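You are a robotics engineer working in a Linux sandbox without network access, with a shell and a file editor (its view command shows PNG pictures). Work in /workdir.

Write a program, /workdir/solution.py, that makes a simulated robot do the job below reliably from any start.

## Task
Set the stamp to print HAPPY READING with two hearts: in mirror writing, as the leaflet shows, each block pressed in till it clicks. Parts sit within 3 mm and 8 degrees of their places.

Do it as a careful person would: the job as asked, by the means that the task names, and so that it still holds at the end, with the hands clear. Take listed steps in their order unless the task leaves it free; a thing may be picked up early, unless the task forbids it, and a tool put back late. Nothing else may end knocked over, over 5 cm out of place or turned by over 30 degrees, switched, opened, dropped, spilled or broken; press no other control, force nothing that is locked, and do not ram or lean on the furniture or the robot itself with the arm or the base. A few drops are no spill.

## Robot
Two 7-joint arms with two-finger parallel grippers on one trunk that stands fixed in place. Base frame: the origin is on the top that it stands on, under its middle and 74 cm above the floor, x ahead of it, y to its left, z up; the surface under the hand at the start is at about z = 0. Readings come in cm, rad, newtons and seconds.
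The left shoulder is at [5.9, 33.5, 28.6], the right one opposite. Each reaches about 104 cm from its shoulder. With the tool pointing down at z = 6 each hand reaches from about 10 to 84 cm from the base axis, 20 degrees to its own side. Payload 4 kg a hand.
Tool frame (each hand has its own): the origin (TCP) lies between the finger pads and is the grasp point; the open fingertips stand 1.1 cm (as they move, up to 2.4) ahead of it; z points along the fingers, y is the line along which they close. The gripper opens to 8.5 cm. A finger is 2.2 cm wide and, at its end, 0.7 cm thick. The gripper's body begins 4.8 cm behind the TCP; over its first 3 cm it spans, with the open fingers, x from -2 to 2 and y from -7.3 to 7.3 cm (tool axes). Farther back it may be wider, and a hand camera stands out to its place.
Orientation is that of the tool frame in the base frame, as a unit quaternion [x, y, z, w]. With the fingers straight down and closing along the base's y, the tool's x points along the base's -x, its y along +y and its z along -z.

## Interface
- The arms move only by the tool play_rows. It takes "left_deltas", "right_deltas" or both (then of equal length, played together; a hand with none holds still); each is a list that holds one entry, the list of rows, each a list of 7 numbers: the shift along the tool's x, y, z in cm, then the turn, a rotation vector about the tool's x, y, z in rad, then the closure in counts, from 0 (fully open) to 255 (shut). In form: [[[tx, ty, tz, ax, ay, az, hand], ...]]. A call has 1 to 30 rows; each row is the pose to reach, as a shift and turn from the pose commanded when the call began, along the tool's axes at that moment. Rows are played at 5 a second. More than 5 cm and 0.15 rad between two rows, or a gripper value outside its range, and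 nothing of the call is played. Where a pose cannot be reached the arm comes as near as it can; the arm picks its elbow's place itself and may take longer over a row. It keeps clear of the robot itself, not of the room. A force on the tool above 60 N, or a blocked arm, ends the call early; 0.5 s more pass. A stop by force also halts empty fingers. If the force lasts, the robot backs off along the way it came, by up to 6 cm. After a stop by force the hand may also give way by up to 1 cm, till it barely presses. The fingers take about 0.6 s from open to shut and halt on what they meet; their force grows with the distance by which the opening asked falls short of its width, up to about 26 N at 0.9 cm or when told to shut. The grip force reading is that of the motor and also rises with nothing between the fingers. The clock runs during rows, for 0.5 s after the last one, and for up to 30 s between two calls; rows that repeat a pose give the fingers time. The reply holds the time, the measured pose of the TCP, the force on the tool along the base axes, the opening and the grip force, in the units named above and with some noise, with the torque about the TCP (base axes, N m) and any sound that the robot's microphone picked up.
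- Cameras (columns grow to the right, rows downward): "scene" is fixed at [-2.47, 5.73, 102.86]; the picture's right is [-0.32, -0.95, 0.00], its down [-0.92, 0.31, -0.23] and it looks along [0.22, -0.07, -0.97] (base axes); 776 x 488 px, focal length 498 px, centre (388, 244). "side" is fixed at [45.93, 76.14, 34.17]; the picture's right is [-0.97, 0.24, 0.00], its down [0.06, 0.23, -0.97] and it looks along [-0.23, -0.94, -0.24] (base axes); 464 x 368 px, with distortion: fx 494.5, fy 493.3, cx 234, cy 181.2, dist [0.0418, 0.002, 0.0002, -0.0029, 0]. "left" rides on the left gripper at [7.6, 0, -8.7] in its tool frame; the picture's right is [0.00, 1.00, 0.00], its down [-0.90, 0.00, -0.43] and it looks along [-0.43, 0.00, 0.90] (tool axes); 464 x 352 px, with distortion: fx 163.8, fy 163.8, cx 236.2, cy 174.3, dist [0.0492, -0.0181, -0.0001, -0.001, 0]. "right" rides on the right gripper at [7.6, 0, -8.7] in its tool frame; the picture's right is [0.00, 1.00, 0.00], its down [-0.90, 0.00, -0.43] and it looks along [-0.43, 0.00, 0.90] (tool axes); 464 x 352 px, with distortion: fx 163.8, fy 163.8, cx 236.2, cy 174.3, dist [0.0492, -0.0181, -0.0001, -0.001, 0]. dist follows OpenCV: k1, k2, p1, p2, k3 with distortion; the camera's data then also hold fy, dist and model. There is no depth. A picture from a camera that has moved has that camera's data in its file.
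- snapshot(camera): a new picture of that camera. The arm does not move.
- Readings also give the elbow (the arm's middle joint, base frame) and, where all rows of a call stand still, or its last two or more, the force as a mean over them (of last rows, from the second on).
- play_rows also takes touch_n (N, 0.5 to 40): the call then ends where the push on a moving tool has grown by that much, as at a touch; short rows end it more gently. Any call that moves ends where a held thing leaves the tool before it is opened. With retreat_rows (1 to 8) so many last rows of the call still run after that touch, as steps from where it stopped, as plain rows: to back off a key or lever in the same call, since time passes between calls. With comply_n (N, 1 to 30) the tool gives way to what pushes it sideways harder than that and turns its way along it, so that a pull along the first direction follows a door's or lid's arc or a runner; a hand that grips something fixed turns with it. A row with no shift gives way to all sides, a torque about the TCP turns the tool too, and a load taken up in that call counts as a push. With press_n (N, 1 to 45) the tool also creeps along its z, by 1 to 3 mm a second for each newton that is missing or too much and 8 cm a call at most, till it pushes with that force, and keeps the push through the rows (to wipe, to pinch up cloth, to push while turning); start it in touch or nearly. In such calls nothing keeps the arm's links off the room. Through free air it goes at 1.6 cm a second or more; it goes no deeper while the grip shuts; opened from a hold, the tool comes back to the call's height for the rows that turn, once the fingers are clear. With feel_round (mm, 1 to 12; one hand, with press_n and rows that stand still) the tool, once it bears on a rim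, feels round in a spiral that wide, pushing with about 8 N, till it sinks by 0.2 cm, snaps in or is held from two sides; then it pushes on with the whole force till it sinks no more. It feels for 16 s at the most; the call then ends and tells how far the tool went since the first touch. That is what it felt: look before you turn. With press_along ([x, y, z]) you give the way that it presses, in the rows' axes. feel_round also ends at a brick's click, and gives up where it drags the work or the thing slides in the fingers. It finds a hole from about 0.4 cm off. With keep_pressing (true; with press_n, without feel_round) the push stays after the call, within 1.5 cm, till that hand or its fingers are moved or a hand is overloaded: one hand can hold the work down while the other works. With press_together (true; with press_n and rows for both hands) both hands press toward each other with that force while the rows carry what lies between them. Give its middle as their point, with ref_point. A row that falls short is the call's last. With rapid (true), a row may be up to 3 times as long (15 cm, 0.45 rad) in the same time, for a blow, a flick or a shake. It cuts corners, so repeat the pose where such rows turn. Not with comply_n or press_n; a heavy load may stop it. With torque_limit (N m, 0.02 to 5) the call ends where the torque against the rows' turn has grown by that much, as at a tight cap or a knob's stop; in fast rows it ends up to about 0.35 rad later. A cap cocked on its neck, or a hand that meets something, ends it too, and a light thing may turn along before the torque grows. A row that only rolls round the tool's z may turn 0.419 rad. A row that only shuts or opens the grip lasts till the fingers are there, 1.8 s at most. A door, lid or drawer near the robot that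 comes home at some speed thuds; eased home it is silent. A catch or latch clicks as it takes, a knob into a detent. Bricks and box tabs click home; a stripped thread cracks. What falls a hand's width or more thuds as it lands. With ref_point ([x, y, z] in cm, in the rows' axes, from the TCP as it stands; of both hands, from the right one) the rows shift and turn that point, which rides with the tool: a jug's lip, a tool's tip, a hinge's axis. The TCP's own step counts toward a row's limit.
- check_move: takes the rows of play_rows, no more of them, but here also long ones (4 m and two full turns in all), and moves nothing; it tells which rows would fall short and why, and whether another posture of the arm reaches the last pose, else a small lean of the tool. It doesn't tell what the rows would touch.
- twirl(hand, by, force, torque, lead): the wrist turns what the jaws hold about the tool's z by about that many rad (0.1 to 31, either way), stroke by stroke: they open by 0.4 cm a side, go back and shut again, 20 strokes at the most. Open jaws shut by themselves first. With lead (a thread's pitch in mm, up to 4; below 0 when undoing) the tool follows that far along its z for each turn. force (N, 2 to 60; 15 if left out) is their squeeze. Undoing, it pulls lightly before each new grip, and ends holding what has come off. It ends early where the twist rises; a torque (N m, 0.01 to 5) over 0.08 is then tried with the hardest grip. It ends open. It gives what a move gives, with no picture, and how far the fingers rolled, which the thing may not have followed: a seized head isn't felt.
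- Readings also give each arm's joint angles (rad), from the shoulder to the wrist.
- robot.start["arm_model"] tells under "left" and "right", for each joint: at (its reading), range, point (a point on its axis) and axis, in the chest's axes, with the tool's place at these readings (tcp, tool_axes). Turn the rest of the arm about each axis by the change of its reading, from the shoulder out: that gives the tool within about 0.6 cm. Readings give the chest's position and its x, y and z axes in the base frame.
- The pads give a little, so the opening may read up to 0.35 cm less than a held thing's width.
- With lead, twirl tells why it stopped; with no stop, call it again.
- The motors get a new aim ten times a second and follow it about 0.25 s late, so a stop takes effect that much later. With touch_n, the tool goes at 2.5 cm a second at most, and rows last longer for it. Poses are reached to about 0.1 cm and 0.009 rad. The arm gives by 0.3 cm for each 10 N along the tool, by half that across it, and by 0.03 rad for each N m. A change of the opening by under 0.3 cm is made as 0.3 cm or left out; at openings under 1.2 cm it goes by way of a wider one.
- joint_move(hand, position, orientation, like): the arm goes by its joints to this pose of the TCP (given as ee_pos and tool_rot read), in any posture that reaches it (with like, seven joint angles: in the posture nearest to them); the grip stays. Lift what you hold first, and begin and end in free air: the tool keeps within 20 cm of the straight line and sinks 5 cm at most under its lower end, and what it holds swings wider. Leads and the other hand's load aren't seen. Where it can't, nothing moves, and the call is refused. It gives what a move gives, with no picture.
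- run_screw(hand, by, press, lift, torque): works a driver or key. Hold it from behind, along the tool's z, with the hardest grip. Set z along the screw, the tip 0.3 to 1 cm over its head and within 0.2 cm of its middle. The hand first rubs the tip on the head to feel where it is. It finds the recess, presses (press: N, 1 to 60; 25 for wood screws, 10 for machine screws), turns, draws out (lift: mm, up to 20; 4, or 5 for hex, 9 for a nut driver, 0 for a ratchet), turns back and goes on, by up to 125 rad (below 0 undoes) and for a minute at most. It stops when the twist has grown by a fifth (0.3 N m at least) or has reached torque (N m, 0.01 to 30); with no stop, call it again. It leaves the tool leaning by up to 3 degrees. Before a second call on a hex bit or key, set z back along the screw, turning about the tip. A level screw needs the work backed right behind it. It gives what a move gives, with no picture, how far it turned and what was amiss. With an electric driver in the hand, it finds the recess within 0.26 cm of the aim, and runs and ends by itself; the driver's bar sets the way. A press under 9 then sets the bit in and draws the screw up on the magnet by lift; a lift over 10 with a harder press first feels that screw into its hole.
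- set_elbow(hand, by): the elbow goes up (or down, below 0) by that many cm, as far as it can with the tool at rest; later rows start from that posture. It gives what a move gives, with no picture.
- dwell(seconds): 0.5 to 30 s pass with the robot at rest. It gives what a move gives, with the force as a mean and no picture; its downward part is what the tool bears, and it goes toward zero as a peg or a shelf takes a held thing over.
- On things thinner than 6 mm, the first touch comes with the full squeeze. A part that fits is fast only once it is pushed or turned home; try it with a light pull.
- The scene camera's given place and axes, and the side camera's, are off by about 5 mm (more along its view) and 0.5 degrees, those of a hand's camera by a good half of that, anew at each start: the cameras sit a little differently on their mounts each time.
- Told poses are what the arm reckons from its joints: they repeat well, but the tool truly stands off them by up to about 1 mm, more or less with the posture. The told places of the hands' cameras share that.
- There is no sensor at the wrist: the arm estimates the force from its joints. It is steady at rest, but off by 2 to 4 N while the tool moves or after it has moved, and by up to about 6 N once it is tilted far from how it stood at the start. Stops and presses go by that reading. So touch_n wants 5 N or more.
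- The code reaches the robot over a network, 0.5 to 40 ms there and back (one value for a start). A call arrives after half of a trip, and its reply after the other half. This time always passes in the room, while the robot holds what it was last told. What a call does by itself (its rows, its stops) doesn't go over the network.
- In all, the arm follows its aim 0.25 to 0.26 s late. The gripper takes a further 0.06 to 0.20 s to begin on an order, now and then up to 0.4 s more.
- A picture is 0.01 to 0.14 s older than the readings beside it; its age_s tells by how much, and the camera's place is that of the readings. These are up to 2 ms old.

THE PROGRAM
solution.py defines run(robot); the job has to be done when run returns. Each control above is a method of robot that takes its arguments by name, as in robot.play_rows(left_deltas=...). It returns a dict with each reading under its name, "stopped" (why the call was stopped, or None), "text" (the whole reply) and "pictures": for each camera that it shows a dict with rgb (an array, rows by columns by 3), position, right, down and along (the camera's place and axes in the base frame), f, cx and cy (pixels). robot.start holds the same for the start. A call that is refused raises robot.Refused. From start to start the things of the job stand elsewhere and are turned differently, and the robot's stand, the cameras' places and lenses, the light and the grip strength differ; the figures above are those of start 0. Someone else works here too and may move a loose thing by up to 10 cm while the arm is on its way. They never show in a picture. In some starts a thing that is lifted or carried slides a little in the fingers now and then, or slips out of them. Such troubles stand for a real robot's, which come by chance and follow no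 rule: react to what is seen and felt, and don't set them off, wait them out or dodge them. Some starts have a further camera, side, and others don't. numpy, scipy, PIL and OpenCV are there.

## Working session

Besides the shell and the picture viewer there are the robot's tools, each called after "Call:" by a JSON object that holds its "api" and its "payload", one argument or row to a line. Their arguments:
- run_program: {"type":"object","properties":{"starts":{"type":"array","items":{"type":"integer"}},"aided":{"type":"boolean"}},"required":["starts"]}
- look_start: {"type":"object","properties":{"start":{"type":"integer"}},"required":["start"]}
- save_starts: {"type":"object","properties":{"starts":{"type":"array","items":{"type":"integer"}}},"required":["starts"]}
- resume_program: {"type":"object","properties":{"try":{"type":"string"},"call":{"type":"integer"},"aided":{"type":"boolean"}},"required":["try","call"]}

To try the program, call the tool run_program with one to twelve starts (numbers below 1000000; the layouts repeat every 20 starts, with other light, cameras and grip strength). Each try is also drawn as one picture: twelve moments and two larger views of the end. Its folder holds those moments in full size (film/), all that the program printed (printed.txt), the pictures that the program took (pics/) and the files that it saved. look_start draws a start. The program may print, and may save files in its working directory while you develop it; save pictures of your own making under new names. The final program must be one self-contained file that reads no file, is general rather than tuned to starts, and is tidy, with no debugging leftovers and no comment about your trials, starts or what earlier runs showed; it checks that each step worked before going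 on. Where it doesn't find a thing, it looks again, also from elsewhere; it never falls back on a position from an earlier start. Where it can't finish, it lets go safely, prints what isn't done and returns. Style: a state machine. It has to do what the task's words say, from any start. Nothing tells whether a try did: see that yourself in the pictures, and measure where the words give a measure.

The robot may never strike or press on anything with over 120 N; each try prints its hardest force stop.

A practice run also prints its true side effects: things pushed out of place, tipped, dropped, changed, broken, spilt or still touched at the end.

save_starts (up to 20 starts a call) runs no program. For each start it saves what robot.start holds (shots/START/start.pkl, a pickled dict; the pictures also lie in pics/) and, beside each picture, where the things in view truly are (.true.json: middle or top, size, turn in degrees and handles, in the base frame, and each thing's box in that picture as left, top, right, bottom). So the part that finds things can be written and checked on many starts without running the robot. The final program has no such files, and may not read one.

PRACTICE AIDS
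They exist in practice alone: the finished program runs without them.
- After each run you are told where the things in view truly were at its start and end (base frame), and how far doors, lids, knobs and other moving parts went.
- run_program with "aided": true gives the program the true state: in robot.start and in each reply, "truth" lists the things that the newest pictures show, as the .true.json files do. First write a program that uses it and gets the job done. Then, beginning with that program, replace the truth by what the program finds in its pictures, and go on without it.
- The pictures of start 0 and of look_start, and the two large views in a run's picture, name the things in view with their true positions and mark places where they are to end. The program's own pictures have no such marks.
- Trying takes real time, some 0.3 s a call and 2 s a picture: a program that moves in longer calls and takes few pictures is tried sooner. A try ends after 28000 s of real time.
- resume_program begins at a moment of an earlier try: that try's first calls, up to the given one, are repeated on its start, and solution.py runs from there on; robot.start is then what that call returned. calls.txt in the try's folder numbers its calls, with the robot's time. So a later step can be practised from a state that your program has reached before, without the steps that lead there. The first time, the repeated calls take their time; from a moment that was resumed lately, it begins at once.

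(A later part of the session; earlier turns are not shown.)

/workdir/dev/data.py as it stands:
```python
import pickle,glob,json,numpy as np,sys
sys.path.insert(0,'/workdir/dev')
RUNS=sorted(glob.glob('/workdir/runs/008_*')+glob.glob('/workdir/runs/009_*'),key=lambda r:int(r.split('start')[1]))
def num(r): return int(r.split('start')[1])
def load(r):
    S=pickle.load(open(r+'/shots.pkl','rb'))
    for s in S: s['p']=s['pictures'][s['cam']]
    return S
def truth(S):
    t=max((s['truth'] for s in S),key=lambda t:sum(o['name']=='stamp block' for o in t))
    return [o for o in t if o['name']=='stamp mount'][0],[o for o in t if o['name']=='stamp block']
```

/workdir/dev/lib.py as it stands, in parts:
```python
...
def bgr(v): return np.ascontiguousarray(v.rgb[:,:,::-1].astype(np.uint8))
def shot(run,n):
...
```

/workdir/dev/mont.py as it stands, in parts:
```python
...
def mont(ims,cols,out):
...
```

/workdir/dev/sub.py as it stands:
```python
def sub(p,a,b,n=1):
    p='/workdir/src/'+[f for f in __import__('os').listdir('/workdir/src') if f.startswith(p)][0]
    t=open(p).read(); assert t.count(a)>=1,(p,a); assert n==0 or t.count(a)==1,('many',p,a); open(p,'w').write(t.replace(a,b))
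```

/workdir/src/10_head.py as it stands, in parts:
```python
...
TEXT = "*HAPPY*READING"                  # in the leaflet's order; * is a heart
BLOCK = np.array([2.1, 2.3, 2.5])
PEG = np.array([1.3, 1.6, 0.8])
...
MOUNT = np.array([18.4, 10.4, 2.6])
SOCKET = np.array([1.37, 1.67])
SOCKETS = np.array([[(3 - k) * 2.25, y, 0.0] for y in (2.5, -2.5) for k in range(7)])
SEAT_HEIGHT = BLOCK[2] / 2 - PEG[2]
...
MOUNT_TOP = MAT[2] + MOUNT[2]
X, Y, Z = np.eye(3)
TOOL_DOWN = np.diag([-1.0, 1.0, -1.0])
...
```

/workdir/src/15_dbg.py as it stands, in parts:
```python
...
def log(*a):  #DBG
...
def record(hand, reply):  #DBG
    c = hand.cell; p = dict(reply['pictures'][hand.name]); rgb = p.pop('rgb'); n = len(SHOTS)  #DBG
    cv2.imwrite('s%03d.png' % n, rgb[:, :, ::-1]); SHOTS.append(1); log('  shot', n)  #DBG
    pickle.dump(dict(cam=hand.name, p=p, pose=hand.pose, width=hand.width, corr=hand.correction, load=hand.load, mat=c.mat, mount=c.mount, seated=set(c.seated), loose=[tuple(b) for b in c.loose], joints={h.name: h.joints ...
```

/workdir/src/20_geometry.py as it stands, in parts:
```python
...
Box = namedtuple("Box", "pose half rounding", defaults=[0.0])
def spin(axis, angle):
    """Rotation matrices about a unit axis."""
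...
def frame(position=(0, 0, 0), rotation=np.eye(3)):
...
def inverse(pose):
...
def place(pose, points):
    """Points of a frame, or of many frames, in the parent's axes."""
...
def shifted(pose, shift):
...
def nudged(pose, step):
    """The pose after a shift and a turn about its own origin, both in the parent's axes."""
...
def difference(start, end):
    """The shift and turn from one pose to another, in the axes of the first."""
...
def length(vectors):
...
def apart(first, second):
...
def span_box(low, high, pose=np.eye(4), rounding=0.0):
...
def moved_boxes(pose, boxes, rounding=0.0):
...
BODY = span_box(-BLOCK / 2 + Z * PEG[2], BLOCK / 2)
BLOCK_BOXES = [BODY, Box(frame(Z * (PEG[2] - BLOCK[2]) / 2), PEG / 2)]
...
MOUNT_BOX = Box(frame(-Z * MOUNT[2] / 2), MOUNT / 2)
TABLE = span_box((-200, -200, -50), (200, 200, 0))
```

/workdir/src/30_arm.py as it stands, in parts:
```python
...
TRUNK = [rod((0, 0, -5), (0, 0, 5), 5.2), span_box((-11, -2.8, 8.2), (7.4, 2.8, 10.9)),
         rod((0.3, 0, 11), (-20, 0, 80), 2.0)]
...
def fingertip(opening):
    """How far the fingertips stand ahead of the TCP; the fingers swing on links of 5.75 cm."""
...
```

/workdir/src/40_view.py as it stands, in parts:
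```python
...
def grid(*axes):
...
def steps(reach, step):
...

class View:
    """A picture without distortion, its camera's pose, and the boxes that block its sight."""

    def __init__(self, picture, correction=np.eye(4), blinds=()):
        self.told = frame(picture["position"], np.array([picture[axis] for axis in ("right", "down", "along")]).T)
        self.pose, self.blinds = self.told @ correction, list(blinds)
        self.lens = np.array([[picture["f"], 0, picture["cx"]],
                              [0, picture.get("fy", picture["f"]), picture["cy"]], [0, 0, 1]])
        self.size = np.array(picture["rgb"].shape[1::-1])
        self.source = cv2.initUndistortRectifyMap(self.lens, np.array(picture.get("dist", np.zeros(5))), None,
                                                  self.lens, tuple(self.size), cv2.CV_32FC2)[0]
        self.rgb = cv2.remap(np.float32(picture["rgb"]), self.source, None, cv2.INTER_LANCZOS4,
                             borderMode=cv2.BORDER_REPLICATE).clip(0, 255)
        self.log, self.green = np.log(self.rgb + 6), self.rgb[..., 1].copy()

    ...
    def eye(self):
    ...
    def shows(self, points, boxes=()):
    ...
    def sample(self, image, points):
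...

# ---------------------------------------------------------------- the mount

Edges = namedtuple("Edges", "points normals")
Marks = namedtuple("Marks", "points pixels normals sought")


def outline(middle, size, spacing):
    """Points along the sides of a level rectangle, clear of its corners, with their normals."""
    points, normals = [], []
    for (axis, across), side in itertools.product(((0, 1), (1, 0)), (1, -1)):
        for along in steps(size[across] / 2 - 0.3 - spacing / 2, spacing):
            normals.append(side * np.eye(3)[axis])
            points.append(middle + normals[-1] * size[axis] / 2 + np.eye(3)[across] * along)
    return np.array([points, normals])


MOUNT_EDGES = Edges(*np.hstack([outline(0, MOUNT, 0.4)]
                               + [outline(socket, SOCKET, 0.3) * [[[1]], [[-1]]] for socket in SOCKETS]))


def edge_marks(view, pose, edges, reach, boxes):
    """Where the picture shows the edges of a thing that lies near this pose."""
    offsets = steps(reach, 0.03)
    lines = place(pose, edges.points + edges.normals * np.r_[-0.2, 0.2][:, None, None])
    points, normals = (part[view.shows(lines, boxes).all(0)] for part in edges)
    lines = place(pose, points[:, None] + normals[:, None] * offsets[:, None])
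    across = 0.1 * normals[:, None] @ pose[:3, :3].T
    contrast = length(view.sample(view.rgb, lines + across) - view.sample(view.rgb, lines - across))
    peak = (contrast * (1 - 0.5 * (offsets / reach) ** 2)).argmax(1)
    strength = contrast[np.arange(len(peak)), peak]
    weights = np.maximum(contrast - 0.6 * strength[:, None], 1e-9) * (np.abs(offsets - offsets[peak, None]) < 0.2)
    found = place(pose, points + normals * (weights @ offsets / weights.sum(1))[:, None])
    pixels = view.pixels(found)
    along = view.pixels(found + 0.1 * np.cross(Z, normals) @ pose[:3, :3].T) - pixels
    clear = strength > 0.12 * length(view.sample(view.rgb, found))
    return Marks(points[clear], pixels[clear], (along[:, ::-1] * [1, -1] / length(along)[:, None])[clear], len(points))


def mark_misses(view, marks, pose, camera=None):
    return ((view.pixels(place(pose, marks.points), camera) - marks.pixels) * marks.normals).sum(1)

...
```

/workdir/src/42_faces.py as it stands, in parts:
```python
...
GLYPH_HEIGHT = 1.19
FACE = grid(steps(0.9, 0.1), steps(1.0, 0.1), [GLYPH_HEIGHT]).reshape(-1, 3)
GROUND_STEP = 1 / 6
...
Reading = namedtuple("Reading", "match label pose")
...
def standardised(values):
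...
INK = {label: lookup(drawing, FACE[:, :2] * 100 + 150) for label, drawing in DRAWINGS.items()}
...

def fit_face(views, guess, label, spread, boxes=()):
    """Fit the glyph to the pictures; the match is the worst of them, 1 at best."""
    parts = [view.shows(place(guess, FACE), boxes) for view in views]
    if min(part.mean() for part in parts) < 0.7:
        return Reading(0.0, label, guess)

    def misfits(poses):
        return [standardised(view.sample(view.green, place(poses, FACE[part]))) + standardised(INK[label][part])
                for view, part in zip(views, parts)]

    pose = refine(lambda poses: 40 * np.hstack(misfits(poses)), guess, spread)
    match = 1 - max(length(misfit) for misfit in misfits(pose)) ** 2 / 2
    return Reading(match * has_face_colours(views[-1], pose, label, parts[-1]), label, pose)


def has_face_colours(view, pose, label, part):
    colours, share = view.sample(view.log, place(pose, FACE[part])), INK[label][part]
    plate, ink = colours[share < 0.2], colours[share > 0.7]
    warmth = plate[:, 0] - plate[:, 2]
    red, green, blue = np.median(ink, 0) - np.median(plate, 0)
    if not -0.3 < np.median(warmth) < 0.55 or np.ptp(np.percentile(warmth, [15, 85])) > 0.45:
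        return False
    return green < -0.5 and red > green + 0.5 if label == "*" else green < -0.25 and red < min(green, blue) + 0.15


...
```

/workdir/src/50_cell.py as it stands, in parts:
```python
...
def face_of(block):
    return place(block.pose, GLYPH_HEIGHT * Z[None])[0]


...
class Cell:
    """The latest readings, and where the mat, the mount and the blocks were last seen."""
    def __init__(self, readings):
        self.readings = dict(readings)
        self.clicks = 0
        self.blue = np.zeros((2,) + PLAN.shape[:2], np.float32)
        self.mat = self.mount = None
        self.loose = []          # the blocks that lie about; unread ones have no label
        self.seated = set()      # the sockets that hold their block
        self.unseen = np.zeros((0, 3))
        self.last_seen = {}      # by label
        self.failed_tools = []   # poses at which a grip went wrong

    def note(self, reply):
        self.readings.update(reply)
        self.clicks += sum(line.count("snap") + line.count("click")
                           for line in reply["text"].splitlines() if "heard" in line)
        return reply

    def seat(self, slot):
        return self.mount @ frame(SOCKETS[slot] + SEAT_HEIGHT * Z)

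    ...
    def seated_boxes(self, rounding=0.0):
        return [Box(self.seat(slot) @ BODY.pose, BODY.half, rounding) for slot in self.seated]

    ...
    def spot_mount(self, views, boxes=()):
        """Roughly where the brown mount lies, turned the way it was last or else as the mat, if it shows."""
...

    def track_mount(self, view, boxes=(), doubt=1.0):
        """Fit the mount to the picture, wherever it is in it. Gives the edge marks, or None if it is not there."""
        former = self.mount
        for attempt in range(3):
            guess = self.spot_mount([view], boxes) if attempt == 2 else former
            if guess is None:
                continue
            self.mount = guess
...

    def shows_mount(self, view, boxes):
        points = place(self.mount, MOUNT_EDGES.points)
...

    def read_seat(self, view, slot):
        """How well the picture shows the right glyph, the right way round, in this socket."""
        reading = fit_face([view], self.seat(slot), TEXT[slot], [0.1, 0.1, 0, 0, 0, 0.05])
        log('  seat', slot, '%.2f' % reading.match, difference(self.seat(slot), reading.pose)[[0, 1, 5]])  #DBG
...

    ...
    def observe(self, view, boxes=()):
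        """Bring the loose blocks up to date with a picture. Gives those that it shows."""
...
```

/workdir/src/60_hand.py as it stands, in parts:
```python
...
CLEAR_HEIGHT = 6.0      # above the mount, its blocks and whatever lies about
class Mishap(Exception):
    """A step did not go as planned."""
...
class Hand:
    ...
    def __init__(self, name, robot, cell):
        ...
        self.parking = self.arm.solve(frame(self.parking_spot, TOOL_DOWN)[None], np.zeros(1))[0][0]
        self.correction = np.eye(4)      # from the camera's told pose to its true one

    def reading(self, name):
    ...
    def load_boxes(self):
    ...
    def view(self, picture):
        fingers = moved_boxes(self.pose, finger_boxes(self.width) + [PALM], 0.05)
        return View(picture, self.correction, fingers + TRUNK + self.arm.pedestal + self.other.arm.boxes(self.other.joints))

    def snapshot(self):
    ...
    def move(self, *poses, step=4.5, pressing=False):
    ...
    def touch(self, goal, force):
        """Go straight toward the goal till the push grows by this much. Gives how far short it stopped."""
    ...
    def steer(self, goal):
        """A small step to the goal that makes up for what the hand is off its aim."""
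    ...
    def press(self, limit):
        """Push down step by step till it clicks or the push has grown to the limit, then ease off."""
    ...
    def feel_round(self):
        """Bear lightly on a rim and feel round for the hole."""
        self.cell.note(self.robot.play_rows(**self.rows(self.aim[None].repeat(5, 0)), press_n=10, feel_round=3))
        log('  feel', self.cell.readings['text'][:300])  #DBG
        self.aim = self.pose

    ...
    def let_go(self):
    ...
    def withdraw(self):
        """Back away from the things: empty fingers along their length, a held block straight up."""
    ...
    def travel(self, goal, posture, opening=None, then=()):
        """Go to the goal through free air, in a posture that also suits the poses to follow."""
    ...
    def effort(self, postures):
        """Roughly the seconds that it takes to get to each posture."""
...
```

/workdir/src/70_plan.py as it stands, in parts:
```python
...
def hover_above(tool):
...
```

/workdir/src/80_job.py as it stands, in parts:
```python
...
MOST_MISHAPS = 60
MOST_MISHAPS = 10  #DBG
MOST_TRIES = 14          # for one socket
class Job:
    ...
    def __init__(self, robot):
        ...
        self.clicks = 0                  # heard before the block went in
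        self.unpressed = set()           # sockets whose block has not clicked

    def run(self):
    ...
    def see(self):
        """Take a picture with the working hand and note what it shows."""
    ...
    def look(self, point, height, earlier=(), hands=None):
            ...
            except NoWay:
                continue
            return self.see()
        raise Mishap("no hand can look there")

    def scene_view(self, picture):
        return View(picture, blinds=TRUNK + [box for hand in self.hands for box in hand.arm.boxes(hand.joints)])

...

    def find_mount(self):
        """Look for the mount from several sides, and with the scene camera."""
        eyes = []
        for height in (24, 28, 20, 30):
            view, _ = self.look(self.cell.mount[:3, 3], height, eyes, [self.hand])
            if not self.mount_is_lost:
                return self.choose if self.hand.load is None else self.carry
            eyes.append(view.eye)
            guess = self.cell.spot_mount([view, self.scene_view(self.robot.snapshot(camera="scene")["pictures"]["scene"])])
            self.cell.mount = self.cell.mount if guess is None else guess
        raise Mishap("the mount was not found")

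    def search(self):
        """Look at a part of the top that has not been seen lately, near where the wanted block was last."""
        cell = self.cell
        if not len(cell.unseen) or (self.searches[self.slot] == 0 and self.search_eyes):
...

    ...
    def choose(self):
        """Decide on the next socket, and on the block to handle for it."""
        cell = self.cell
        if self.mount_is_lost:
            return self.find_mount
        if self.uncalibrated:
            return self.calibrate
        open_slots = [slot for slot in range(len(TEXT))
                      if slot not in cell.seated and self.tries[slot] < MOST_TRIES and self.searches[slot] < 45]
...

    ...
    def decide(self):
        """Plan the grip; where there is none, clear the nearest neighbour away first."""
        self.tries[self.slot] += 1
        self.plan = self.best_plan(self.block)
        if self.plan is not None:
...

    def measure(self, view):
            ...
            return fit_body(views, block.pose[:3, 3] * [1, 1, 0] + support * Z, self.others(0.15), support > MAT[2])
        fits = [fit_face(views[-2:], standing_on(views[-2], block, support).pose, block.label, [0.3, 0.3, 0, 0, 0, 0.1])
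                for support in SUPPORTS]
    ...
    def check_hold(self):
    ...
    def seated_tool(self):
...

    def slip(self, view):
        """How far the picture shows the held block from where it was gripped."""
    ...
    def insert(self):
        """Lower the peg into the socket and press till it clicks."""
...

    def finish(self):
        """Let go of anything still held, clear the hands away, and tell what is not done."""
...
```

View /workdir/dev/a.png

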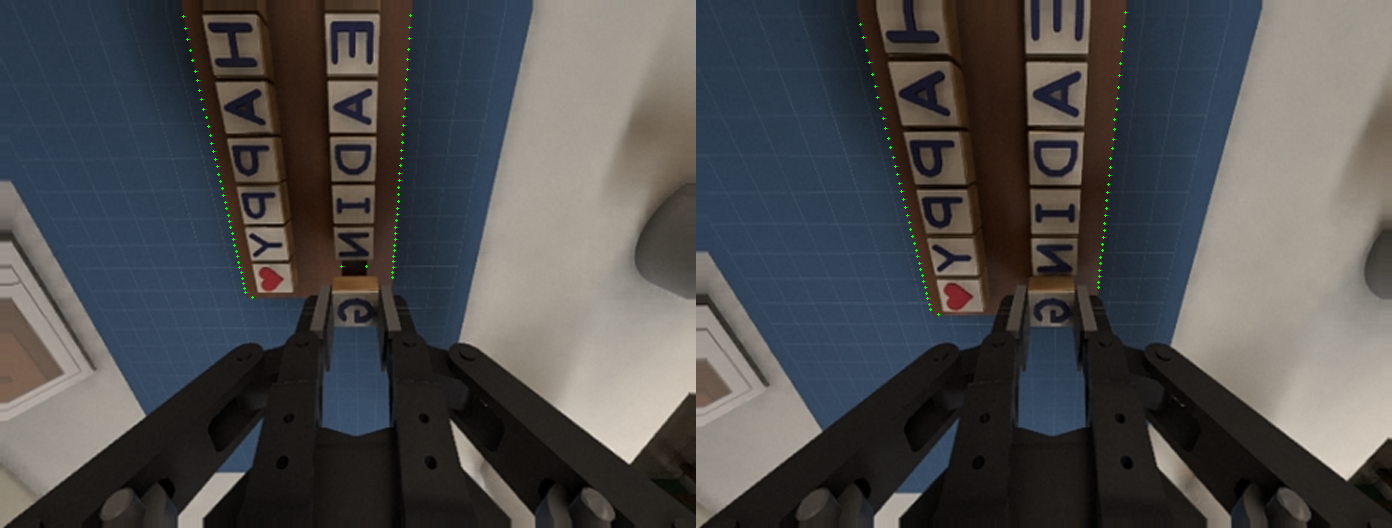

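```bash
cd /workdir && cp -r src dev/src_v1 && python3 - <<'E'
import sys; sys.path.insert(0,'dev')
from sub import sub
t=open('src/40_view.py').read()
i=t.index('\n\n# ---------------------------------------------------------------- the mount')
open('src/40_view.py','w').write(t[:i])
sub('40','''    def __init__(self, picture, correction=np.eye(4), blinds=()):
        self.told = frame(picture["position"], np.array([picture[axis] for axis in ("right", "down", "along")]).T)
        self.pose, self.blinds = self.told @ correction, list(blinds)
''','''    def __init__(self, picture, pose, blinds):
        self.pose, self.blinds = pose, list(blinds)
''')
sub('40','''class View:''','''def told_pose(picture):
    return frame(picture["position"], np.array([picture[axis] for axis in ("right", "down", "along")]).T)


class View:''')
open('src/43_mount.py','w').write('''

# ---------------------------------------------------------------- the mount

Edges = namedtuple("Edges", "points normals")
Marks = namedtuple("Marks", "points pixels normals found")      # points of the mount, and where a picture shows them


def outline(middle, size, spacing):
    """Points along the sides of a level rectangle, clear of its corners, with their normals."""
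    points, normals = [], []
    for (axis, across), side in itertools.product(((0, 1), (1, 0)), (1, -1)):
        for along in steps(size[across] / 2 - 0.3 - spacing / 2, spacing):
            normals.append(side * np.eye(3)[axis])
            points.append(middle + normals[-1] * size[axis] / 2 + np.eye(3)[across] * along)
    return np.array([points, normals])


MOUNT_EDGES = Edges(*np.hstack([outline(0, MOUNT, 0.4)]
                               + [outline(socket, SOCKET, 0.3) * [[[1]], [[-1]]] for socket in SOCKETS]))


def edge_marks(view, mount, reach, boxes):
    """Where the picture shows the edges of a mount that lies near this pose."""
    offsets = steps(reach, 0.03)
    lines = place(mount, MOUNT_EDGES.points + MOUNT_EDGES.normals * np.r_[-0.2, 0.2][:, None, None])
    points, normals = (part[view.shows(lines, boxes).all(0)] for part in MOUNT_EDGES)
    lines = place(mount, points[:, None] + normals[:, None] * offsets[:, None])
    across = 0.1 * normals[:, None] @ mount[:3, :3].T
    contrast = length(view.sample(view.rgb, lines + across) - view.sample(view.rgb, lines - across))
    peak = (contrast * (1 - 0.5 * (offsets / reach) ** 2)).argmax(1)
    strength = contrast[np.arange(len(peak)), peak]
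    weights = np.maximum(contrast - 0.6 * strength[:, None], 1e-9) * (np.abs(offsets - offsets[peak, None]) < 0.2)
    found = place(mount, points + normals * (weights @ offsets / weights.sum(1))[:, None])
    pixels = view.pixels(found)
    along = view.pixels(found + 0.1 * np.cross(Z, normals) @ mount[:3, :3].T) - pixels
    return Marks(points, pixels, along[:, ::-1] * [1, -1] / length(along)[:, None],
                 strength > 0.12 * length(view.sample(view.rgb, found)))


def glyph_marks(view, mount, slots, boxes):
    """Where the picture shows the glyphs that are set in these sockets; each counts as several marks."""
    for slot in slots:
        seat = mount @ SEATS[slot]
        sight = view.eye - seat[:3, 3]
        if view.shows(place(seat, FACE), boxes).all() and length(sight) < min(24, 1.5 * sight[2]):
            reading = match_face([view], seat, TEXT[slot], [0.2, 0.2, 0, 0, 0, 0.05])
            yield from 3 * [Marks(place(SEATS[slot], GLYPH), view.pixels(place(reading.pose, GLYPH)), normal[None],
                                  [reading.match > 0.8]) for normal in np.eye(2)]


def mark_misses(view, marks, mount, camera=None):
    """By how many pixels each mark that was found is off its place."""
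    return ((view.pixels(place(mount, marks.points), camera) - marks.pixels) * marks.normals).sum(1) * marks.found


def robust_fit(misses, spread, start=0.0):
    """The changes, each likely within its spread, that leave the least misses in pixels."""
    spread = np.array(spread)
    return least_squares(lambda change: np.r_[np.arcsinh(misses(change) / 0.25), 2 * change / spread],
                         start + 0 * spread, x_scale=np.minimum(spread, 0.1), ftol=1e-4).x


def fit_mount(view, guess, slots, boxes, doubt):
    """The mount's pose by its edges and by the glyphs in these sockets, and the marks for them."""
    spread, change = doubt * np.array([0.4, 0.4, 0.08, 0.003, 0.003, 0.05]), np.zeros(6)
    for reach in (0.45, 0.3, 0.3):
        mount = nudged(guess, change)
        parts = [edge_marks(view, mount, reach, [*boxes, *seated_boxes(mount, slots, 0.1)]),
                 *glyph_marks(view, mount, slots, boxes)]
        marks = Marks(*map(np.concatenate, zip(*parts)))
        change = robust_fit(lambda change: mark_misses(view, marks, nudged(guess, change)), spread, change)
    return nudged(guess, change), marks


def bears_out(view, marks, mount, moved):
    """Whether the marks agree with this pose. The sockets repeat, so a mount that has moved must show an end."""
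    agreeing = marks.found & (np.abs(mark_misses(view, marks, mount)) < 0.7)
    ends = [agreeing[side * marks.points[:, 0] > MOUNT[0] / 2 - 0.01] for side in (1, -1)]
    verdicts = [end.mean() > 0.4 for end in ends if len(end) > 10]
    return agreeing.sum() > max(45, 0.8 * len(agreeing)) and all(verdicts) and len(verdicts) >= moved


def calibrate(views, marks, mount):
    """The camera's correction and the mount's pose that explain several views of the mount together."""
    def misses(change):
        pose, correction = nudged(mount, change[:6]), nudged(np.eye(4), change[6:])
        return np.concatenate([mark_misses(view, found, pose, view.pose @ correction)[found.found]
                               for view, found in zip(views, marks)])

    change = robust_fit(misses, [5, 5, 0.08, 0.003, 0.003, 1, 0.4, 0.4, 0.7, 0.006, 0.006, 0.006])
    return nudged(np.eye(4), change[6:]), nudged(mount, change[:6]), np.median(np.abs(misses(change)))


def search_mount(view, guess, boxes):
    """The pose near the guess at which the mount's edges show the most contrast."""
    changes = grid(steps(1.5, 0.25), steps(1.5, 0.25), [0], [0], [0], steps(0.09, 0.03)).reshape(-1, 6)
    poses = nudged(guess, changes)
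    points, normals = (part[view.shows(place(guess, MOUNT_EDGES.points), boxes)][::2] for part in MOUNT_EDGES)
    top, void = (view.sample(view.log[..., 0], place(poses, points + side * normals)) for side in (-0.2, 0.2))
    return poses[np.clip(top - void, -0.3, 0.3).sum(1).argmax()]
''')
sub('20','''TABLE = span_box((-200, -200, -50), (200, 200, 0))
''','''SEATS = frame(SOCKETS + SEAT_HEIGHT * Z)
TABLE = span_box((-200, -200, -50), (200, 200, 0))


def seated_boxes(mount, slots, rounding=0.0):
    return [Box(mount @ SEATS[slot] @ BODY.pose, BODY.half, rounding) for slot in slots]
''')
sub('42','''FACE = grid(''','''GLYPH = GLYPH_HEIGHT * Z[None]
FACE = grid(''')
sub('42','''def fit_face(views, guess, label, spread, boxes=()):
    """Fit the glyph to the pictures; the match is the worst of them, 1 at best."""
    parts = [view.shows(place(guess, FACE), boxes) for view in views]
    if min(part.mean() for part in parts) < 0.7:
        return Reading(0.0, label, guess)

    def misfits(poses):
        return [standardised(view.sample(view.green, place(poses, FACE[part]))) + standardised(INK[label][part])
                for view, part in zip(views, parts)]
''','''def ink_by_darkness(view, label):
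    return -view.green


def ink_by_colour(view, label):
    """Noisier than darkness, but not misled by shadows."""
    return view.log @ np.float32([1, -1, 0] if label == "*" else [-0.5, -0.5, 1])


def fit_face(views, guess, label, spread, ink=ink_by_darkness):
    """Fit the glyph to the pictures; the match is the worst of them, 1 at best."""
    parts, images = [view.shows(place(guess, FACE)) for view in views], [ink(view, label) for view in views]
    if min(part.mean() for part in parts) < 0.7:
        return Reading(0.0, label, guess)

    def misfits(poses):
        return [standardised(view.sample(image, place(poses, FACE[part]))) - standardised(INK[label][part])
                for view, image, part in zip(views, images, parts)]
''')
sub('42','''def has_face_colours(''','''def match_face(views, guess, label, spread):
    """Fit a glyph that is known, whatever shadows lie on it."""
    reading = fit_face(views, guess, label, spread)
    if reading.match > 0.92:
        return reading
    return max(reading, fit_face(views, guess, label, spread, ink_by_colour), key=lambda fit: fit.match)


def has_face_colours(''')
sub('50','return place(block.pose, GLYPH_HEIGHT * Z[None])[0]','return place(block.pose, GLYPH)[0]')
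sub('50','return self.mount @ frame(SOCKETS[slot] + SEAT_HEIGHT * Z)','return self.mount @ SEATS[slot]')
sub('50','return [Box(self.seat(slot) @ BODY.pose, BODY.half, rounding) for slot in self.seated]','return seated_boxes(self.mount, self.seated, rounding)')
t=open('src/50_cell.py').read()
a=t.index('    def track_mount('); b=t.index('    def shows_mount(')
t=t[:a]+'''    def mount_guesses(self, view, boxes):
        """Where the mount may be: at its former place, near it, or wherever the picture shows its colour."""
        yield self.mount
        for rough in (lambda: self.mount, lambda: self.spot_mount([view], boxes)):
            if (guess := rough()) is not None:
                yield search_mount(view, guess, [*boxes, *seated_boxes(guess, self.seated, 0.5)])

    def track_mount(self, view, boxes=(), doubt=1.0):
        """Fit the mount to the picture, wherever it is in it. Gives its marks, or None if it is not there."""
        for guess in self.mount_guesses(view, boxes):
            moved = self.mount_is_lost or guess is not self.mount
            mount, marks = fit_mount(view, guess, self.seated, boxes, max(doubt, 3 * moved))
            if bears_out(view, marks, mount, moved):
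                self.mount, self.mount_is_lost = mount, False
                return marks
        log('  MOUNT LOST')  #DBG
        self.mount_is_lost = True
        return None

'''+t[b:]
open('src/50_cell.py','w').write(t)
sub('50','''        self.mat = self.mount = None
''','''        self.mat = self.mount = None
        self.mount_is_lost = False
''')
sub('50','reading = fit_face([view], self.seat(slot)','reading = match_face([view], self.seat(slot)')
sub('60',"""        self.correction = np.eye(4)      # from the camera's told pose to its true one
""","""        self.camera = inverse(self.pose) @ told_pose(robot.start["pictures"][name])      # in the tool's frame
""")
sub('60','View(picture, self.correction, fingers','View(picture, self.pose @ self.camera, fingers')
sub('15','corr=hand.correction','camera=hand.camera')
E
sed -i 's/    s\[.v.\]=View(s\[.p.\],s\[.corr.\],/    s["v"]=View(s["p"],s["pose"]@s["camera"] if "camera" in s else told_pose(s["p"])@s["corr"],/; s/return View(s\[.p.\],corr,/return View(s["p"],told_pose(s["p"])@corr,/' dev/lib.py; grep -n View dev/lib.py
```

```text
8:    return View(s["p"],told_pose(s["p"])@corr,moved_boxes(s['pose'],finger_boxes(s["width"])+HOUSINGS[2:3],0.05) if 'pose' in s else ())
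14:    s["v"]=View(s["p"],s["pose"]@s["camera"] if "camera" in s else told_pose(s["p"])@s["corr"],moved_boxes(s['pose'],finger_boxes(s["width"])+[PALM],0.05))
```

```bash
cd /workdir && wc -l src/* && grep -n "correction\|\.told\|mount_is_lost\|fit_edges" src/*.py | cut -c1-150
```

```text
   31 src/10_head.py
    9 src/15_dbg.py
  136 src/20_geometry.py
  114 src/30_arm.py
   91 src/40_view.py
  142 src/42_faces.py
  101 src/43_mount.py
   88 src/44_wood.py
  181 src/50_cell.py
  266 src/60_hand.py
  133 src/70_plan.py
  470 src/80_job.py
 1762 total
src/43_mount.py:85:    """The camera's correction and the mount's pose that explain several views of the mount together."""
src/43_mount.py:87:        pose, correction = nudged(mount, change[:6]), nudged(np.eye(4), change[6:])
src/43_mount.py:88:        return np.concatenate([mark_misses(view, found, pose, view.pose @ correction)[found.found]
src/50_cell.py:46:        self.mount_is_lost = False
src/50_cell.py:119:            moved = self.mount_is_lost or guess is not self.mount
src/50_cell.py:122:                self.mount, self.mount_is_lost = mount, False
src/50_cell.py:125:        self.mount_is_lost = True
src/80_job.py:20:        self.mount_is_lost = False
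src/80_job.py:51:        if self.cell.shows_mount(view, held) or self.mount_is_lost:
src/80_job.py:52:            self.mount_is_lost = self.cell.track_mount(view, held) is None
src/80_job.py:53:            if self.mount_is_lost: log('  MOUNT LOST')  #DBG
src/80_job.py:103:            self.mount_is_lost = marks[-1] is None
src/80_job.py:104:            if self.mount_is_lost:
src/80_job.py:106:        correction, mount, miss = calibrate(views, marks, level(*cell.mount[:2, 3], MOUNT_TOP, yaw_of(cell.mount)))
src/80_job.py:107:        log('  calibration', difference(np.eye(4), correction)[:3], '%.2f' % miss)  #DBG
src/80_job.py:110:        hand.correction, cell.mount = correction, mount
src/80_job.py:113:            view.pose = view.told @ correction
src/80_job.py:124:            if not self.mount_is_lost:
src/80_job.py:153:        if self.mount_is_lost:
src/80_job.py:322:        if self.mount_is_lost:
src/80_job.py:354:            self.mount_is_lost = cell.track_mount(view, hand.load_boxes()) is None
src/80_job.py:356:            log('  mount', difference(planned, tool), self.mount_is_lost)  #DBG
src/80_job.py:357:            if self.mount_is_lost or np.abs(difference(planned, tool) * [1, 1, 1, 5, 5, 5]).max() > (0.2 if lowered else 0.6):
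src/80_job.py:416:        if self.mount_is_lost or apart(cell.seat(self.slot) @ frame((BLOCK[2] / 2 + fingertip(0)) * Z), tools[best]) > 0.3:
src/80_job.py:433:                if self.mount_is_lost:
src/80_job.py:453:            return self.find_mount if self.mount_is_lost else self.carry
src/80_job.py:454:        return self.confirm if self.slot in self.unpressed and not self.mount_is_lost else self.choose
```

```bash
cd /workdir && python3 - <<'E'
import sys; sys.path.insert(0,'dev')
from sub import sub
sub('80','        self.mount_is_lost = False\n        self.slot','        self.slot')
sub('80','''        self.unpressed = set()           # sockets whose block has not clicked
''','''        self.unconfirmed = False         # a block has been let go in its socket, but not been seen there
        self.unpressed = set()           # sockets whose block has not clicked
''')
sub('80','''        if self.cell.shows_mount(view, held) or self.mount_is_lost:
            self.mount_is_lost = self.cell.track_mount(view, held) is None
            if self.mount_is_lost: log('  MOUNT LOST')  #DBG
        return view, self.cell.observe(view, held)

    def look(self, point, height, earlier=(), hands=None):
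        """See the point from above, with the hand that gets there best."""
''','''        if self.cell.shows_mount(view, held) and self.cell.track_mount(view, held) is None:
            raise Mishap("the mount is not where it was")
        return view, self.cell.observe(view, held)

    def look(self, point, height, earlier=(), hands=None):
        self.go_above(point, height, earlier, hands)
        return self.see()

    def go_above(self, point, height, earlier, hands):
        """Bring a camera to where it sees the point from above, with the hand that gets there best."""
''')
sub('80','''                continue
            return self.see()
''','''                continue
            return
''')
sub('80','return View(picture, blinds=TRUNK + [','return View(picture, told_pose(picture), TRUNK + [')
sub('80','''            self.mount_is_lost = marks[-1] is None
            if self.mount_is_lost:
''','''            if marks[-1] is None:
''')
sub('80','hand.correction, cell.mount = correction, mount','hand.camera, cell.mount = hand.camera @ correction, mount')
sub('80','view.pose = view.told @ correction','view.pose = view.pose @ correction')
t=open('src/80_job.py').read()
a=t.index('    def find_mount('); b=t.index('    def search(')
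t=t[:a]+'''    def find_mount(self):
        """Look for the mount from several sides, and with the scene camera."""
        hand, cell, eyes = self.hand, self.cell, []
        for height in (20, 26, 17, 30):
            self.go_above(cell.mount[:3, 3], height, eyes, None if hand.load is None else [hand])
            view = self.hand.snapshot()
            if cell.track_mount(view, hand.load_boxes(), doubt=6) is not None:
                cell.observe(view, hand.load_boxes())
                return self.choose
            eyes.append(view.eye)
            guess = cell.spot_mount([view, self.scene_view(self.robot.snapshot(camera="scene")["pictures"]["scene"])])
            cell.mount = cell.mount if guess is None else guess
        raise Mishap("the mount was not found")

'''+t[b:]
open('src/80_job.py','w').write(t)
sub('80','''        """Decide on the next socket, and on the block to handle for it."""
        cell = self.cell
        if self.mount_is_lost:
            return self.find_mount
        if self.uncalibrated:
            return self.calibrate
''','''        """Take up what is unfinished; else decide on the next socket, and on the block to handle for it."""
        cell = self.cell
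        for unfinished, state in ((cell.mount_is_lost, self.find_mount), (self.uncalibrated, self.calibrate),
                                  (self.hand.load is not None, self.carry), (self.unconfirmed, self.confirm)):
            if unfinished:
                return state
''')
sub('80','''        self.tries[self.slot] += 1
        self.plan = self.best_plan''','''        if self.tries[self.slot] >= MOST_TRIES:
            return self.choose
        self.tries[self.slot] += 1
        self.plan = self.best_plan''')
sub('80','fits = [fit_face(views[-2:]','fits = [match_face(views[-2:]')
sub('80','''        self.see()
        if self.mount_is_lost:
            return self.find_mount
        if hand.room''','''        self.see()
        if hand.room''')
E
```

```text
(no output)
```

```bash
cd /workdir && python3 - <<'E'
t=open('src/80_job.py').read()
a=t.index('    def slip(')
t=t[:a]+'''    def give_back(self, reason):
        """A mishap after which the held block is put down and taken afresh."""
        self.plan = self.plan._replace(in_seat=None)
        self.regrips[self.slot] += 1
        return Mishap(reason)

    def check_load(self, view):
        """Measure where the block sits between the fingers. One that has slid may have tipped, too."""
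        hand = self.hand
        held = hand.pose @ hand.load
        reading = fit_face([view], held, self.block.label, [0.3, 0.3, 0, 0, 0, 0.1], ink_by_colour)
        shift = (reading.pose[:3, 3] - held[:3, 3]) @ hand.pose[:3, :3]
        log('  held %.2f' % reading.match, np.round(shift * 10, 2), 'mm', 'width %.2f' % hand.width)  #DBG
        if reading.match < 0.7 or length(shift) > 0.14 + 0.06 * self.regrips[self.slot]:
            raise self.give_back("the block has slid in the fingers")
        hand.load = shifted(hand.load, 0.4 * shift[0] * X)

    def align(self):
        """See that neither the block nor the mount has moved, and bring the peg down to just above the socket."""
        hand, cell = self.hand, self.cell
        for lowered in (False, True):
            self.check_hold()
            view, planned = hand.snapshot(), self.seated_tool()
            lost = cell.track_mount(view, hand.load_boxes()) is None
            change = difference(planned, self.seated_tool())
            log('  mount', change, lost)  #DBG
            if lost or np.abs(change * [1, 1, 1, 5, 5, 5]).max() > (0.25 if lowered else 0.6):
                raise Mishap("the mount has moved")
            self.check_load(view)
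            if not lowered:
                aside = -0.1 * cell.mount[:3, 0] * (self.slot - 1 in cell.seated and self.slot + 1 not in cell.seated)
                hand.steer(shifted(hover_above(self.seated_tool()), aside - 0.5 * Z))
                if hand.touch(shifted(hand.aim, (MOUNT_TOP + 1.0 - CLEAR_HEIGHT) * Z), 8) > 0.3:
                    raise self.give_back("the block met something above its socket")
        return self.insert

    def insert(self):
        """Lower the peg into the socket and press till it clicks."""
        hand, tool = self.hand, self.seated_tool()
        self.clicks = self.cell.clicks
        for height in (0.3, 0.13):
            hand.steer(shifted(tool, (PEG[2] + height) * Z))
            log('  steer', difference(tool, hand.pose))  #DBG
        hand.move(shifted(hand.aim, -0.55 * Z), step=0.2, pressing=True)
        log('  enter', difference(tool, hand.pose), 'lag %.2f push %.1f' % (hand.pose[2, 3] - hand.aim[2, 3], hand.push))  #DBG
        if hand.pose[2, 3] - tool[2, 3] > PEG[2] - 0.25:
            hand.feel_round()
            log('  felt', difference(tool, hand.pose))  #DBG
            if hand.pose[2, 3] - tool[2, 3] > PEG[2] - 0.3:
                raise self.give_back("the peg did not find its socket")
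        self.check_hold()
        self.cell.seated.add(self.slot)
        self.unpressed.add(self.slot)
        self.unconfirmed = True
        try:
            if self.cell.clicks == self.clicks:
                hand.press(17)
            log('  pressed', difference(tool, hand.pose), self.cell.clicks - self.clicks)  #DBG
        finally:
            hand.let_go()
        hand.move(hover_above(tool))
        return self.confirm

    def confirm(self):
        """See that the block sits in its socket; if it has not clicked, it is to be pressed from above."""
        cell = self.cell
        if cell.clicks > self.clicks:
            self.unpressed.discard(self.slot)
        view, _ = self.see()
        if cell.read_seat(view, self.slot) < 0.8:
            view, _ = self.look(cell.seat(self.slot)[:3, 3], 15, hands=[self.hand])
            if cell.read_seat(view, self.slot) < 0.8:
                cell.seated.discard(self.slot)
                self.unpressed.discard(self.slot)
                self.unconfirmed = False
                cell.observe(view)
                raise Mishap("the block is not in its socket")
        self.unconfirmed = self.slot in self.unpressed
        return self.press_home if self.unconfirmed else self.choose

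    def press_home(self):
        """Press on the block's face with shut fingers, harder than any click takes."""
        hand, cell = self.hand, self.cell
        seat = cell.seat(self.slot)
        tools = seat @ frame((BLOCK[2] / 2 + fingertip(0)) * Z, spin(Z, [0, np.pi]) @ TOOL_DOWN)
        postures, cost = hand.postures(np.stack([shifted(tools, 2 * Z), tools], 1))
        best = np.argmin(cost + hand.effort(postures))
        hand.travel(shifted(tools[best], 2 * Z), postures[best], 0.0, [tools[best]])
        self.see()
        if apart(seat, cell.seat(self.slot)) > 0.3:
            raise Mishap("the mount has moved")
        hand.move(shifted(tools[best], 0.3 * Z))
        hand.press(47)
        self.unpressed.discard(self.slot)
        hand.opening = 3.0
        hand.move(shifted(tools[best], 2.5 * Z))
        return self.confirm

    # ------------------------------------------------------------ ending and recovering

    def review(self):
        """Read the whole stamp once more; a socket that does not show its block is done again."""
        cell, doubtful, eyes = self.cell, set(self.cell.seated), []
        for _ in range(3):
            if doubtful:
                view, _ = self.look(np.mean([cell.seat(slot)[:3, 3] for slot in doubtful], 0), 17, eyes)
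                doubtful = {slot for slot in doubtful if cell.read_seat(view, slot) < 0.8}
                eyes.append(view.eye)
        cell.seated -= doubtful
        return self.choose if doubtful else None

    def recover(self):
        """Get clear of whatever the hand is at, and take up the job again."""
        hand, cell = self.hand, self.cell
        if cell.mount is None:
            return self.locate
        if hand.load is not None and hand.width < 1.5:
            cell.last_seen[TEXT[self.slot]] = hand.pose[:3, 3] * [1, 1, 0]
            self.searches[self.slot] = 0
            hand.load = None
        if hand.load is None and hand.opening == 0 and hand.width > 1:
            hand.let_go()
        hand.withdraw()
        return self.choose

'''+t[t.index('    def finish('):]
open('src/80_job.py','w').write(t)
import sys; sys.path.insert(0,'dev')
from sub import sub
sub('60',"log('  feel', self.cell.readings['text'][:300])  #DBG","log('  feel', [l for l in self.cell.readings['text'].splitlines() if not l.startswith(('left_', 'right_', 'chest'))])  #DBG")
sub('50','''        return reply

    def seat(''','''        for line in reply["text"].splitlines():  #DBG
            if "heard" in line or "stopped" in line: log('  >>', line)  #DBG
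        return reply

    def seat(''')
sub('80','MOST_MISHAPS = 10  #DBG','MOST_MISHAPS = 20  #DBG')
E
grep -n "self.mount_is_lost" src/80_job.py; cat > /tmp/t7.py <<'E'
exec(open('/workdir/dev/lib.py').read())
log=lambda *a:None
run='011_start11'
c=Cell({}); rng=np.random.default_rng(0)
for n in (13,28,44,53,66,76,86,87,97,98,99,100):
    s=shot(run,n); c.mat=s['mat']; c.seated=s['seated']
    held=[] if s['load'] is None else moved_boxes(s['pose']@s['load'],BLOCK_BOXES,.3)
    out=[]
    for d in ([0,0,0],[.2,-.2,.01],[1,-1,.05],[0,2.25,0],[5,6,.3]):
        c.mount=nudged(s['mount'],[d[0],d[1],0,0,0,d[2]]); c.mount_is_lost=False; t=time.time()
        ok=c.track_mount(s['v'],held) is not None
        out.append('%s %.1fs'%(c.mount[:2,3].round(2) if ok else 'lost',time.time()-t))
    print(n,len(c.seated),*out)
E
python3 /tmp/t7.py
```

```text
13 0 [29.48 -5.51] 0.0s [29.48 -5.51] 0.0s lost 0.7s lost 0.6s lost 0.6s
28 3 [29.58 -5.58] 0.0s [29.58 -5.58] 0.0s [29.58 -5.58] 0.1s [29.58 -5.58] 0.6s [29.58 -5.58] 0.7s
44 5 [29.61 -5.59] 0.0s [29.61 -5.59] 0.0s [29.61 -5.59] 0.1s [29.61 -5.59] 0.7s [29.61 -5.59] 0.7s
53 6 [29.62 -5.58] 0.1s [29.62 -5.58] 0.1s lost 0.8s [29.62 -3.34] 0.1s lost 0.8s
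66 8 [29.57 -5.85] 0.7s [29.57 -5.85] 0.7s [29.57 -5.85] 0.8s [29.57 -5.85] 0.7s [29.57 -5.85] 0.7s
76 10 [29.53 -5.59] 0.1s [29.53 -5.59] 0.1s [29.53 -5.59] 0.2s [29.53 -5.59] 0.8s [29.53 -5.59] 1.0s
86 12 [29.54 -5.58] 0.1s [29.54 -5.58] 0.1s [29.54 -5.58] 0.2s [29.54 -5.58] 0.9s [29.54 -5.58] 1.0s
87 12 [29.52 -5.58] 0.1s [29.52 -5.58] 0.1s [29.52 -5.58] 0.2s [29.52 -5.58] 0.8s [29.52 -5.58] 0.9s
97 13 [29.73 -5.54] 0.1s [29.73 -5.54] 0.1s lost 1.1s lost 1.1s lost 1.1s
98 13 [29.72 -5.54] 0.1s [29.72 -5.54] 0.1s lost 1.1s lost 1.1s lost 1.1s
99 14 [29.72 -5.57] 0.1s [29.72 -5.57] 0.1s lost 1.1s lost 1.2s lost 1.2s
100 14 [29.73 -5.6 ] 0.1s [29.73 -5.6 ] 0.2s [29.73 -5.6 ] 0.4s [29.73 -5.6 ] 1.1s [29.73 -5.6 ] 0.9s
```

```bash
cd /workdir && cat >> dev/lib.py <<'E'
def show_marks(v,marks,pose,z=2):
    im=cv2.resize(bgr(v),None,fx=z,fy=z,interpolation=cv2.INTER_CUBIC); im=(255*(im/255.)**.7).astype(np.uint8)
    for p,e,f in zip(marks.pixels,mark_misses(v,marks,pose),marks.found): cv2.circle(im,tuple(((p+.5)*z-.5).round().astype(int)),1,(255,0,255) if not f else (0,255,0) if abs(e)<.7 else (0,0,255),-1)
    return im
E
cat > /tmp/t8.py <<'E'
exec(open('/workdir/dev/lib.py').read())
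ims=[]
for n in (66,67):
    s=shot('011_start11',n); v=s['v']; held=moved_boxes(s['pose']@s['load'],BLOCK_BOXES,.3)
    pose,marks=fit_mount(v,s['mount'],s['seated'],held,1)
    print(s['mount'][:3,3],pose[:3,3])
    ims.append(show_marks(v,marks,pose)[:480,100:760])
mont(ims,2,'dev/a.png')
E
python3 /tmp/t8.py
```

```text
[29.477 -5.467  3.447] [29.583 -5.552  3.366]
[29.583 -5.582  3.374] [29.594 -5.529  3.38 ]
```

View /workdir/dev/a.png

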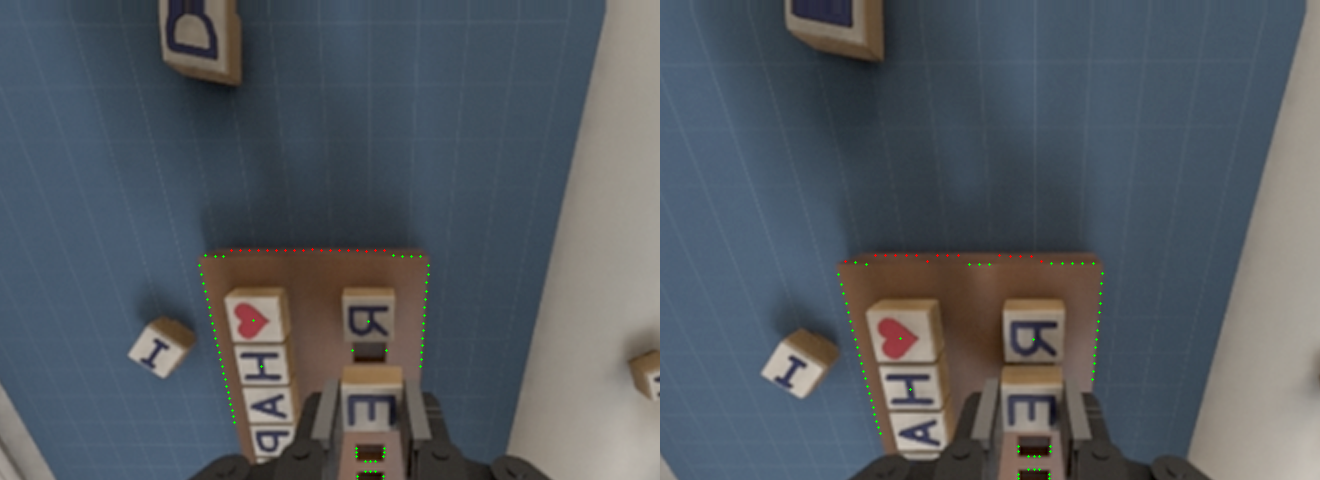

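```bash
cd /workdir && python3 - <<'E'
import sys; sys.path.insert(0,'dev')
from sub import sub
sub('43','''    offsets = steps(reach, 0.03)
    lines = place(mount, MOUNT_EDGES.points + MOUNT_EDGES.normals * np.r_[-0.2, 0.2][:, None, None])
    points, normals = (part[view.shows(lines, boxes).all(0)] for part in MOUNT_EDGES)
''','''    offsets, (points, normals) = steps(reach, 0.03), MOUNT_EDGES
    outer = (np.abs(points) > MOUNT / 2 - 0.01).any(1)
    wall_shows = outer & (((place(inverse(mount), view.eye[None]) - points) * normals).sum(1) > 0)
    points = points - wall_shows[:, None] * MOUNT[2] * Z
    shown = view.shows(place(mount, points + normals * np.r_[-0.2, 0.2][:, None, None]), boxes).all(0)
    points, normals = points[shown], normals[shown]
''')
sub('43','''    """Where the picture shows the edges of a mount that lies near this pose."""''','''    """Where the picture shows the sockets and the silhouette of a mount that lies near this pose."""''')
sub('43','''The sockets repeat, so a mount that has moved must show an end."""''','''The sockets repeat, so a moved mount must show an end or glyphs."""''')
sub('43','''    ends = [agreeing[side * marks.points[:, 0] > MOUNT[0] / 2 - 0.01] for side in (1, -1)]
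    verdicts = [end.mean() > 0.4 for end in ends if len(end) > 10]
''','''    x, _, z = marks.points.T
    telling = [x > MOUNT[0] / 2 - 0.01, x < 0.01 - MOUNT[0] / 2, z > 0]
    verdicts = [agreeing[part].mean() > 0.4 for part in telling if part.sum() > 10]
''')
E
python3 /tmp/t7.py; cat > /tmp/t8.py <<'E'
exec(open('/workdir/dev/lib.py').read())
run='011_start11'; R=[]
for n in range(6,101):
    s=shot(run,n); v=s['v']; held=[] if s['load'] is None else moved_boxes(s['pose']@s['load'],BLOCK_BOXES,.3)
    c=Cell({}); c.mount=s['mount']; c.seated=s['seated']
    if not c.shows_mount(v,held): continue
    pose,marks=fit_mount(v,s['mount'],s['seated'],held,1)
    e=mark_misses(v,marks,pose); low=marks.points[:,2]<-1
    ag=marks.found&(abs(e)<.7)
    out=np.sign(marks.points*(np.abs(marks.points)>MOUNT/2-.01))*[1,1,0]
    sg=np.sign(((v.pixels(place(pose,marks.points+.1*out))-v.pixels(place(pose,marks.points)))*marks.normals).sum(1))
    if low.sum()>10: R.append((n,low.sum(),ag[low].mean(),np.median((e*sg)[low&marks.found]),ag.mean()))
    if not bears_out(v,marks,pose,False): print('fail',n,len(ag),ag.mean())
print(np.array(R).round(2)[::2])
E
python3 /tmp/t8.py
```

```text
13 0 [29.48 -5.51] 0.0s [29.48 -5.51] 0.0s lost 0.7s lost 0.7s lost 0.6s
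28 3 [29.58 -5.58] 0.0s [29.58 -5.58] 0.0s [29.58 -5.58] 0.1s [29.58 -5.58] 0.7s [29.58 -5.58] 0.8s
44 5 [29.62 -5.58] 0.0s [29.62 -5.58] 0.0s [29.62 -5.58] 0.1s [29.61 -5.59] 0.7s [29.61 -5.58] 0.8s
53 6 [29.62 -5.58] 0.1s [29.62 -5.58] 0.1s [29.62 -5.58] 0.2s [29.62 -5.58] 0.9s [29.62 -5.58] 0.9s
66 8 [29.59 -5.49] 0.1s [29.59 -5.49] 0.1s [29.59 -5.49] 0.2s [29.59 -5.49] 0.8s [29.59 -5.49] 0.8s
76 10 [29.53 -5.59] 0.1s [29.53 -5.59] 0.1s [29.53 -5.59] 0.2s [29.53 -5.59] 0.9s [29.53 -5.59] 1.1s
86 12 [29.53 -5.62] 0.1s [29.54 -5.62] 0.1s [29.53 -5.62] 0.2s [29.53 -5.62] 0.9s [29.53 -5.62] 1.1s
87 12 [29.52 -5.64] 0.1s [29.52 -5.64] 0.1s [29.51 -5.62] 0.2s [29.52 -5.64] 0.9s [29.52 -5.64] 1.0s
97 13 [29.73 -5.54] 0.1s [29.73 -5.54] 0.1s [29.73 -5.54] 0.3s lost 1.2s [29.73 -5.54] 1.2s
98 13 [29.72 -5.54] 0.1s [29.72 -5.54] 0.1s [29.72 -5.54] 0.4s lost 1.2s lost 1.2s
99 14 [29.72 -5.57] 0.1s [29.72 -5.57] 0.1s [29.72 -5.57] 0.4s lost 1.2s lost 1.2s
100 14 [29.73 -5.6 ] 0.1s [29.73 -5.6 ] 0.2s [29.73 -5.6 ] 0.4s [29.73 -5.6 ] 1.3s [29.73 -5.6 ] 1.2s
fail 11 100 0.79
fail 21 100 0.71
[[11.   38.    1.    0.15  0.79]
 [17.   43.    0.95  0.47  0.99]
 [26.   45.    0.98  0.22  0.98]
 [35.   48.    0.85  0.18  0.9 ]
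 [43.   39.    0.82  0.51  0.84]
 [45.   22.    1.    0.38  0.96]
 [48.   25.    1.    0.15  1.  ]
 [50.   25.    0.96  0.18  0.99]
 [64.   70.    1.    0.04  0.89]
 [66.   25.    1.    0.15  1.  ]
 [68.   25.    1.    0.15  1.  ]
 [72.   25.    1.   -0.15  1.  ]
 [74.   25.    1.    0.11  0.89]
 [80.   57.    0.89  0.08  0.9 ]
 [82.   25.    0.8   0.26  0.96]
 [86.   25.    1.    0.19  1.  ]]
```

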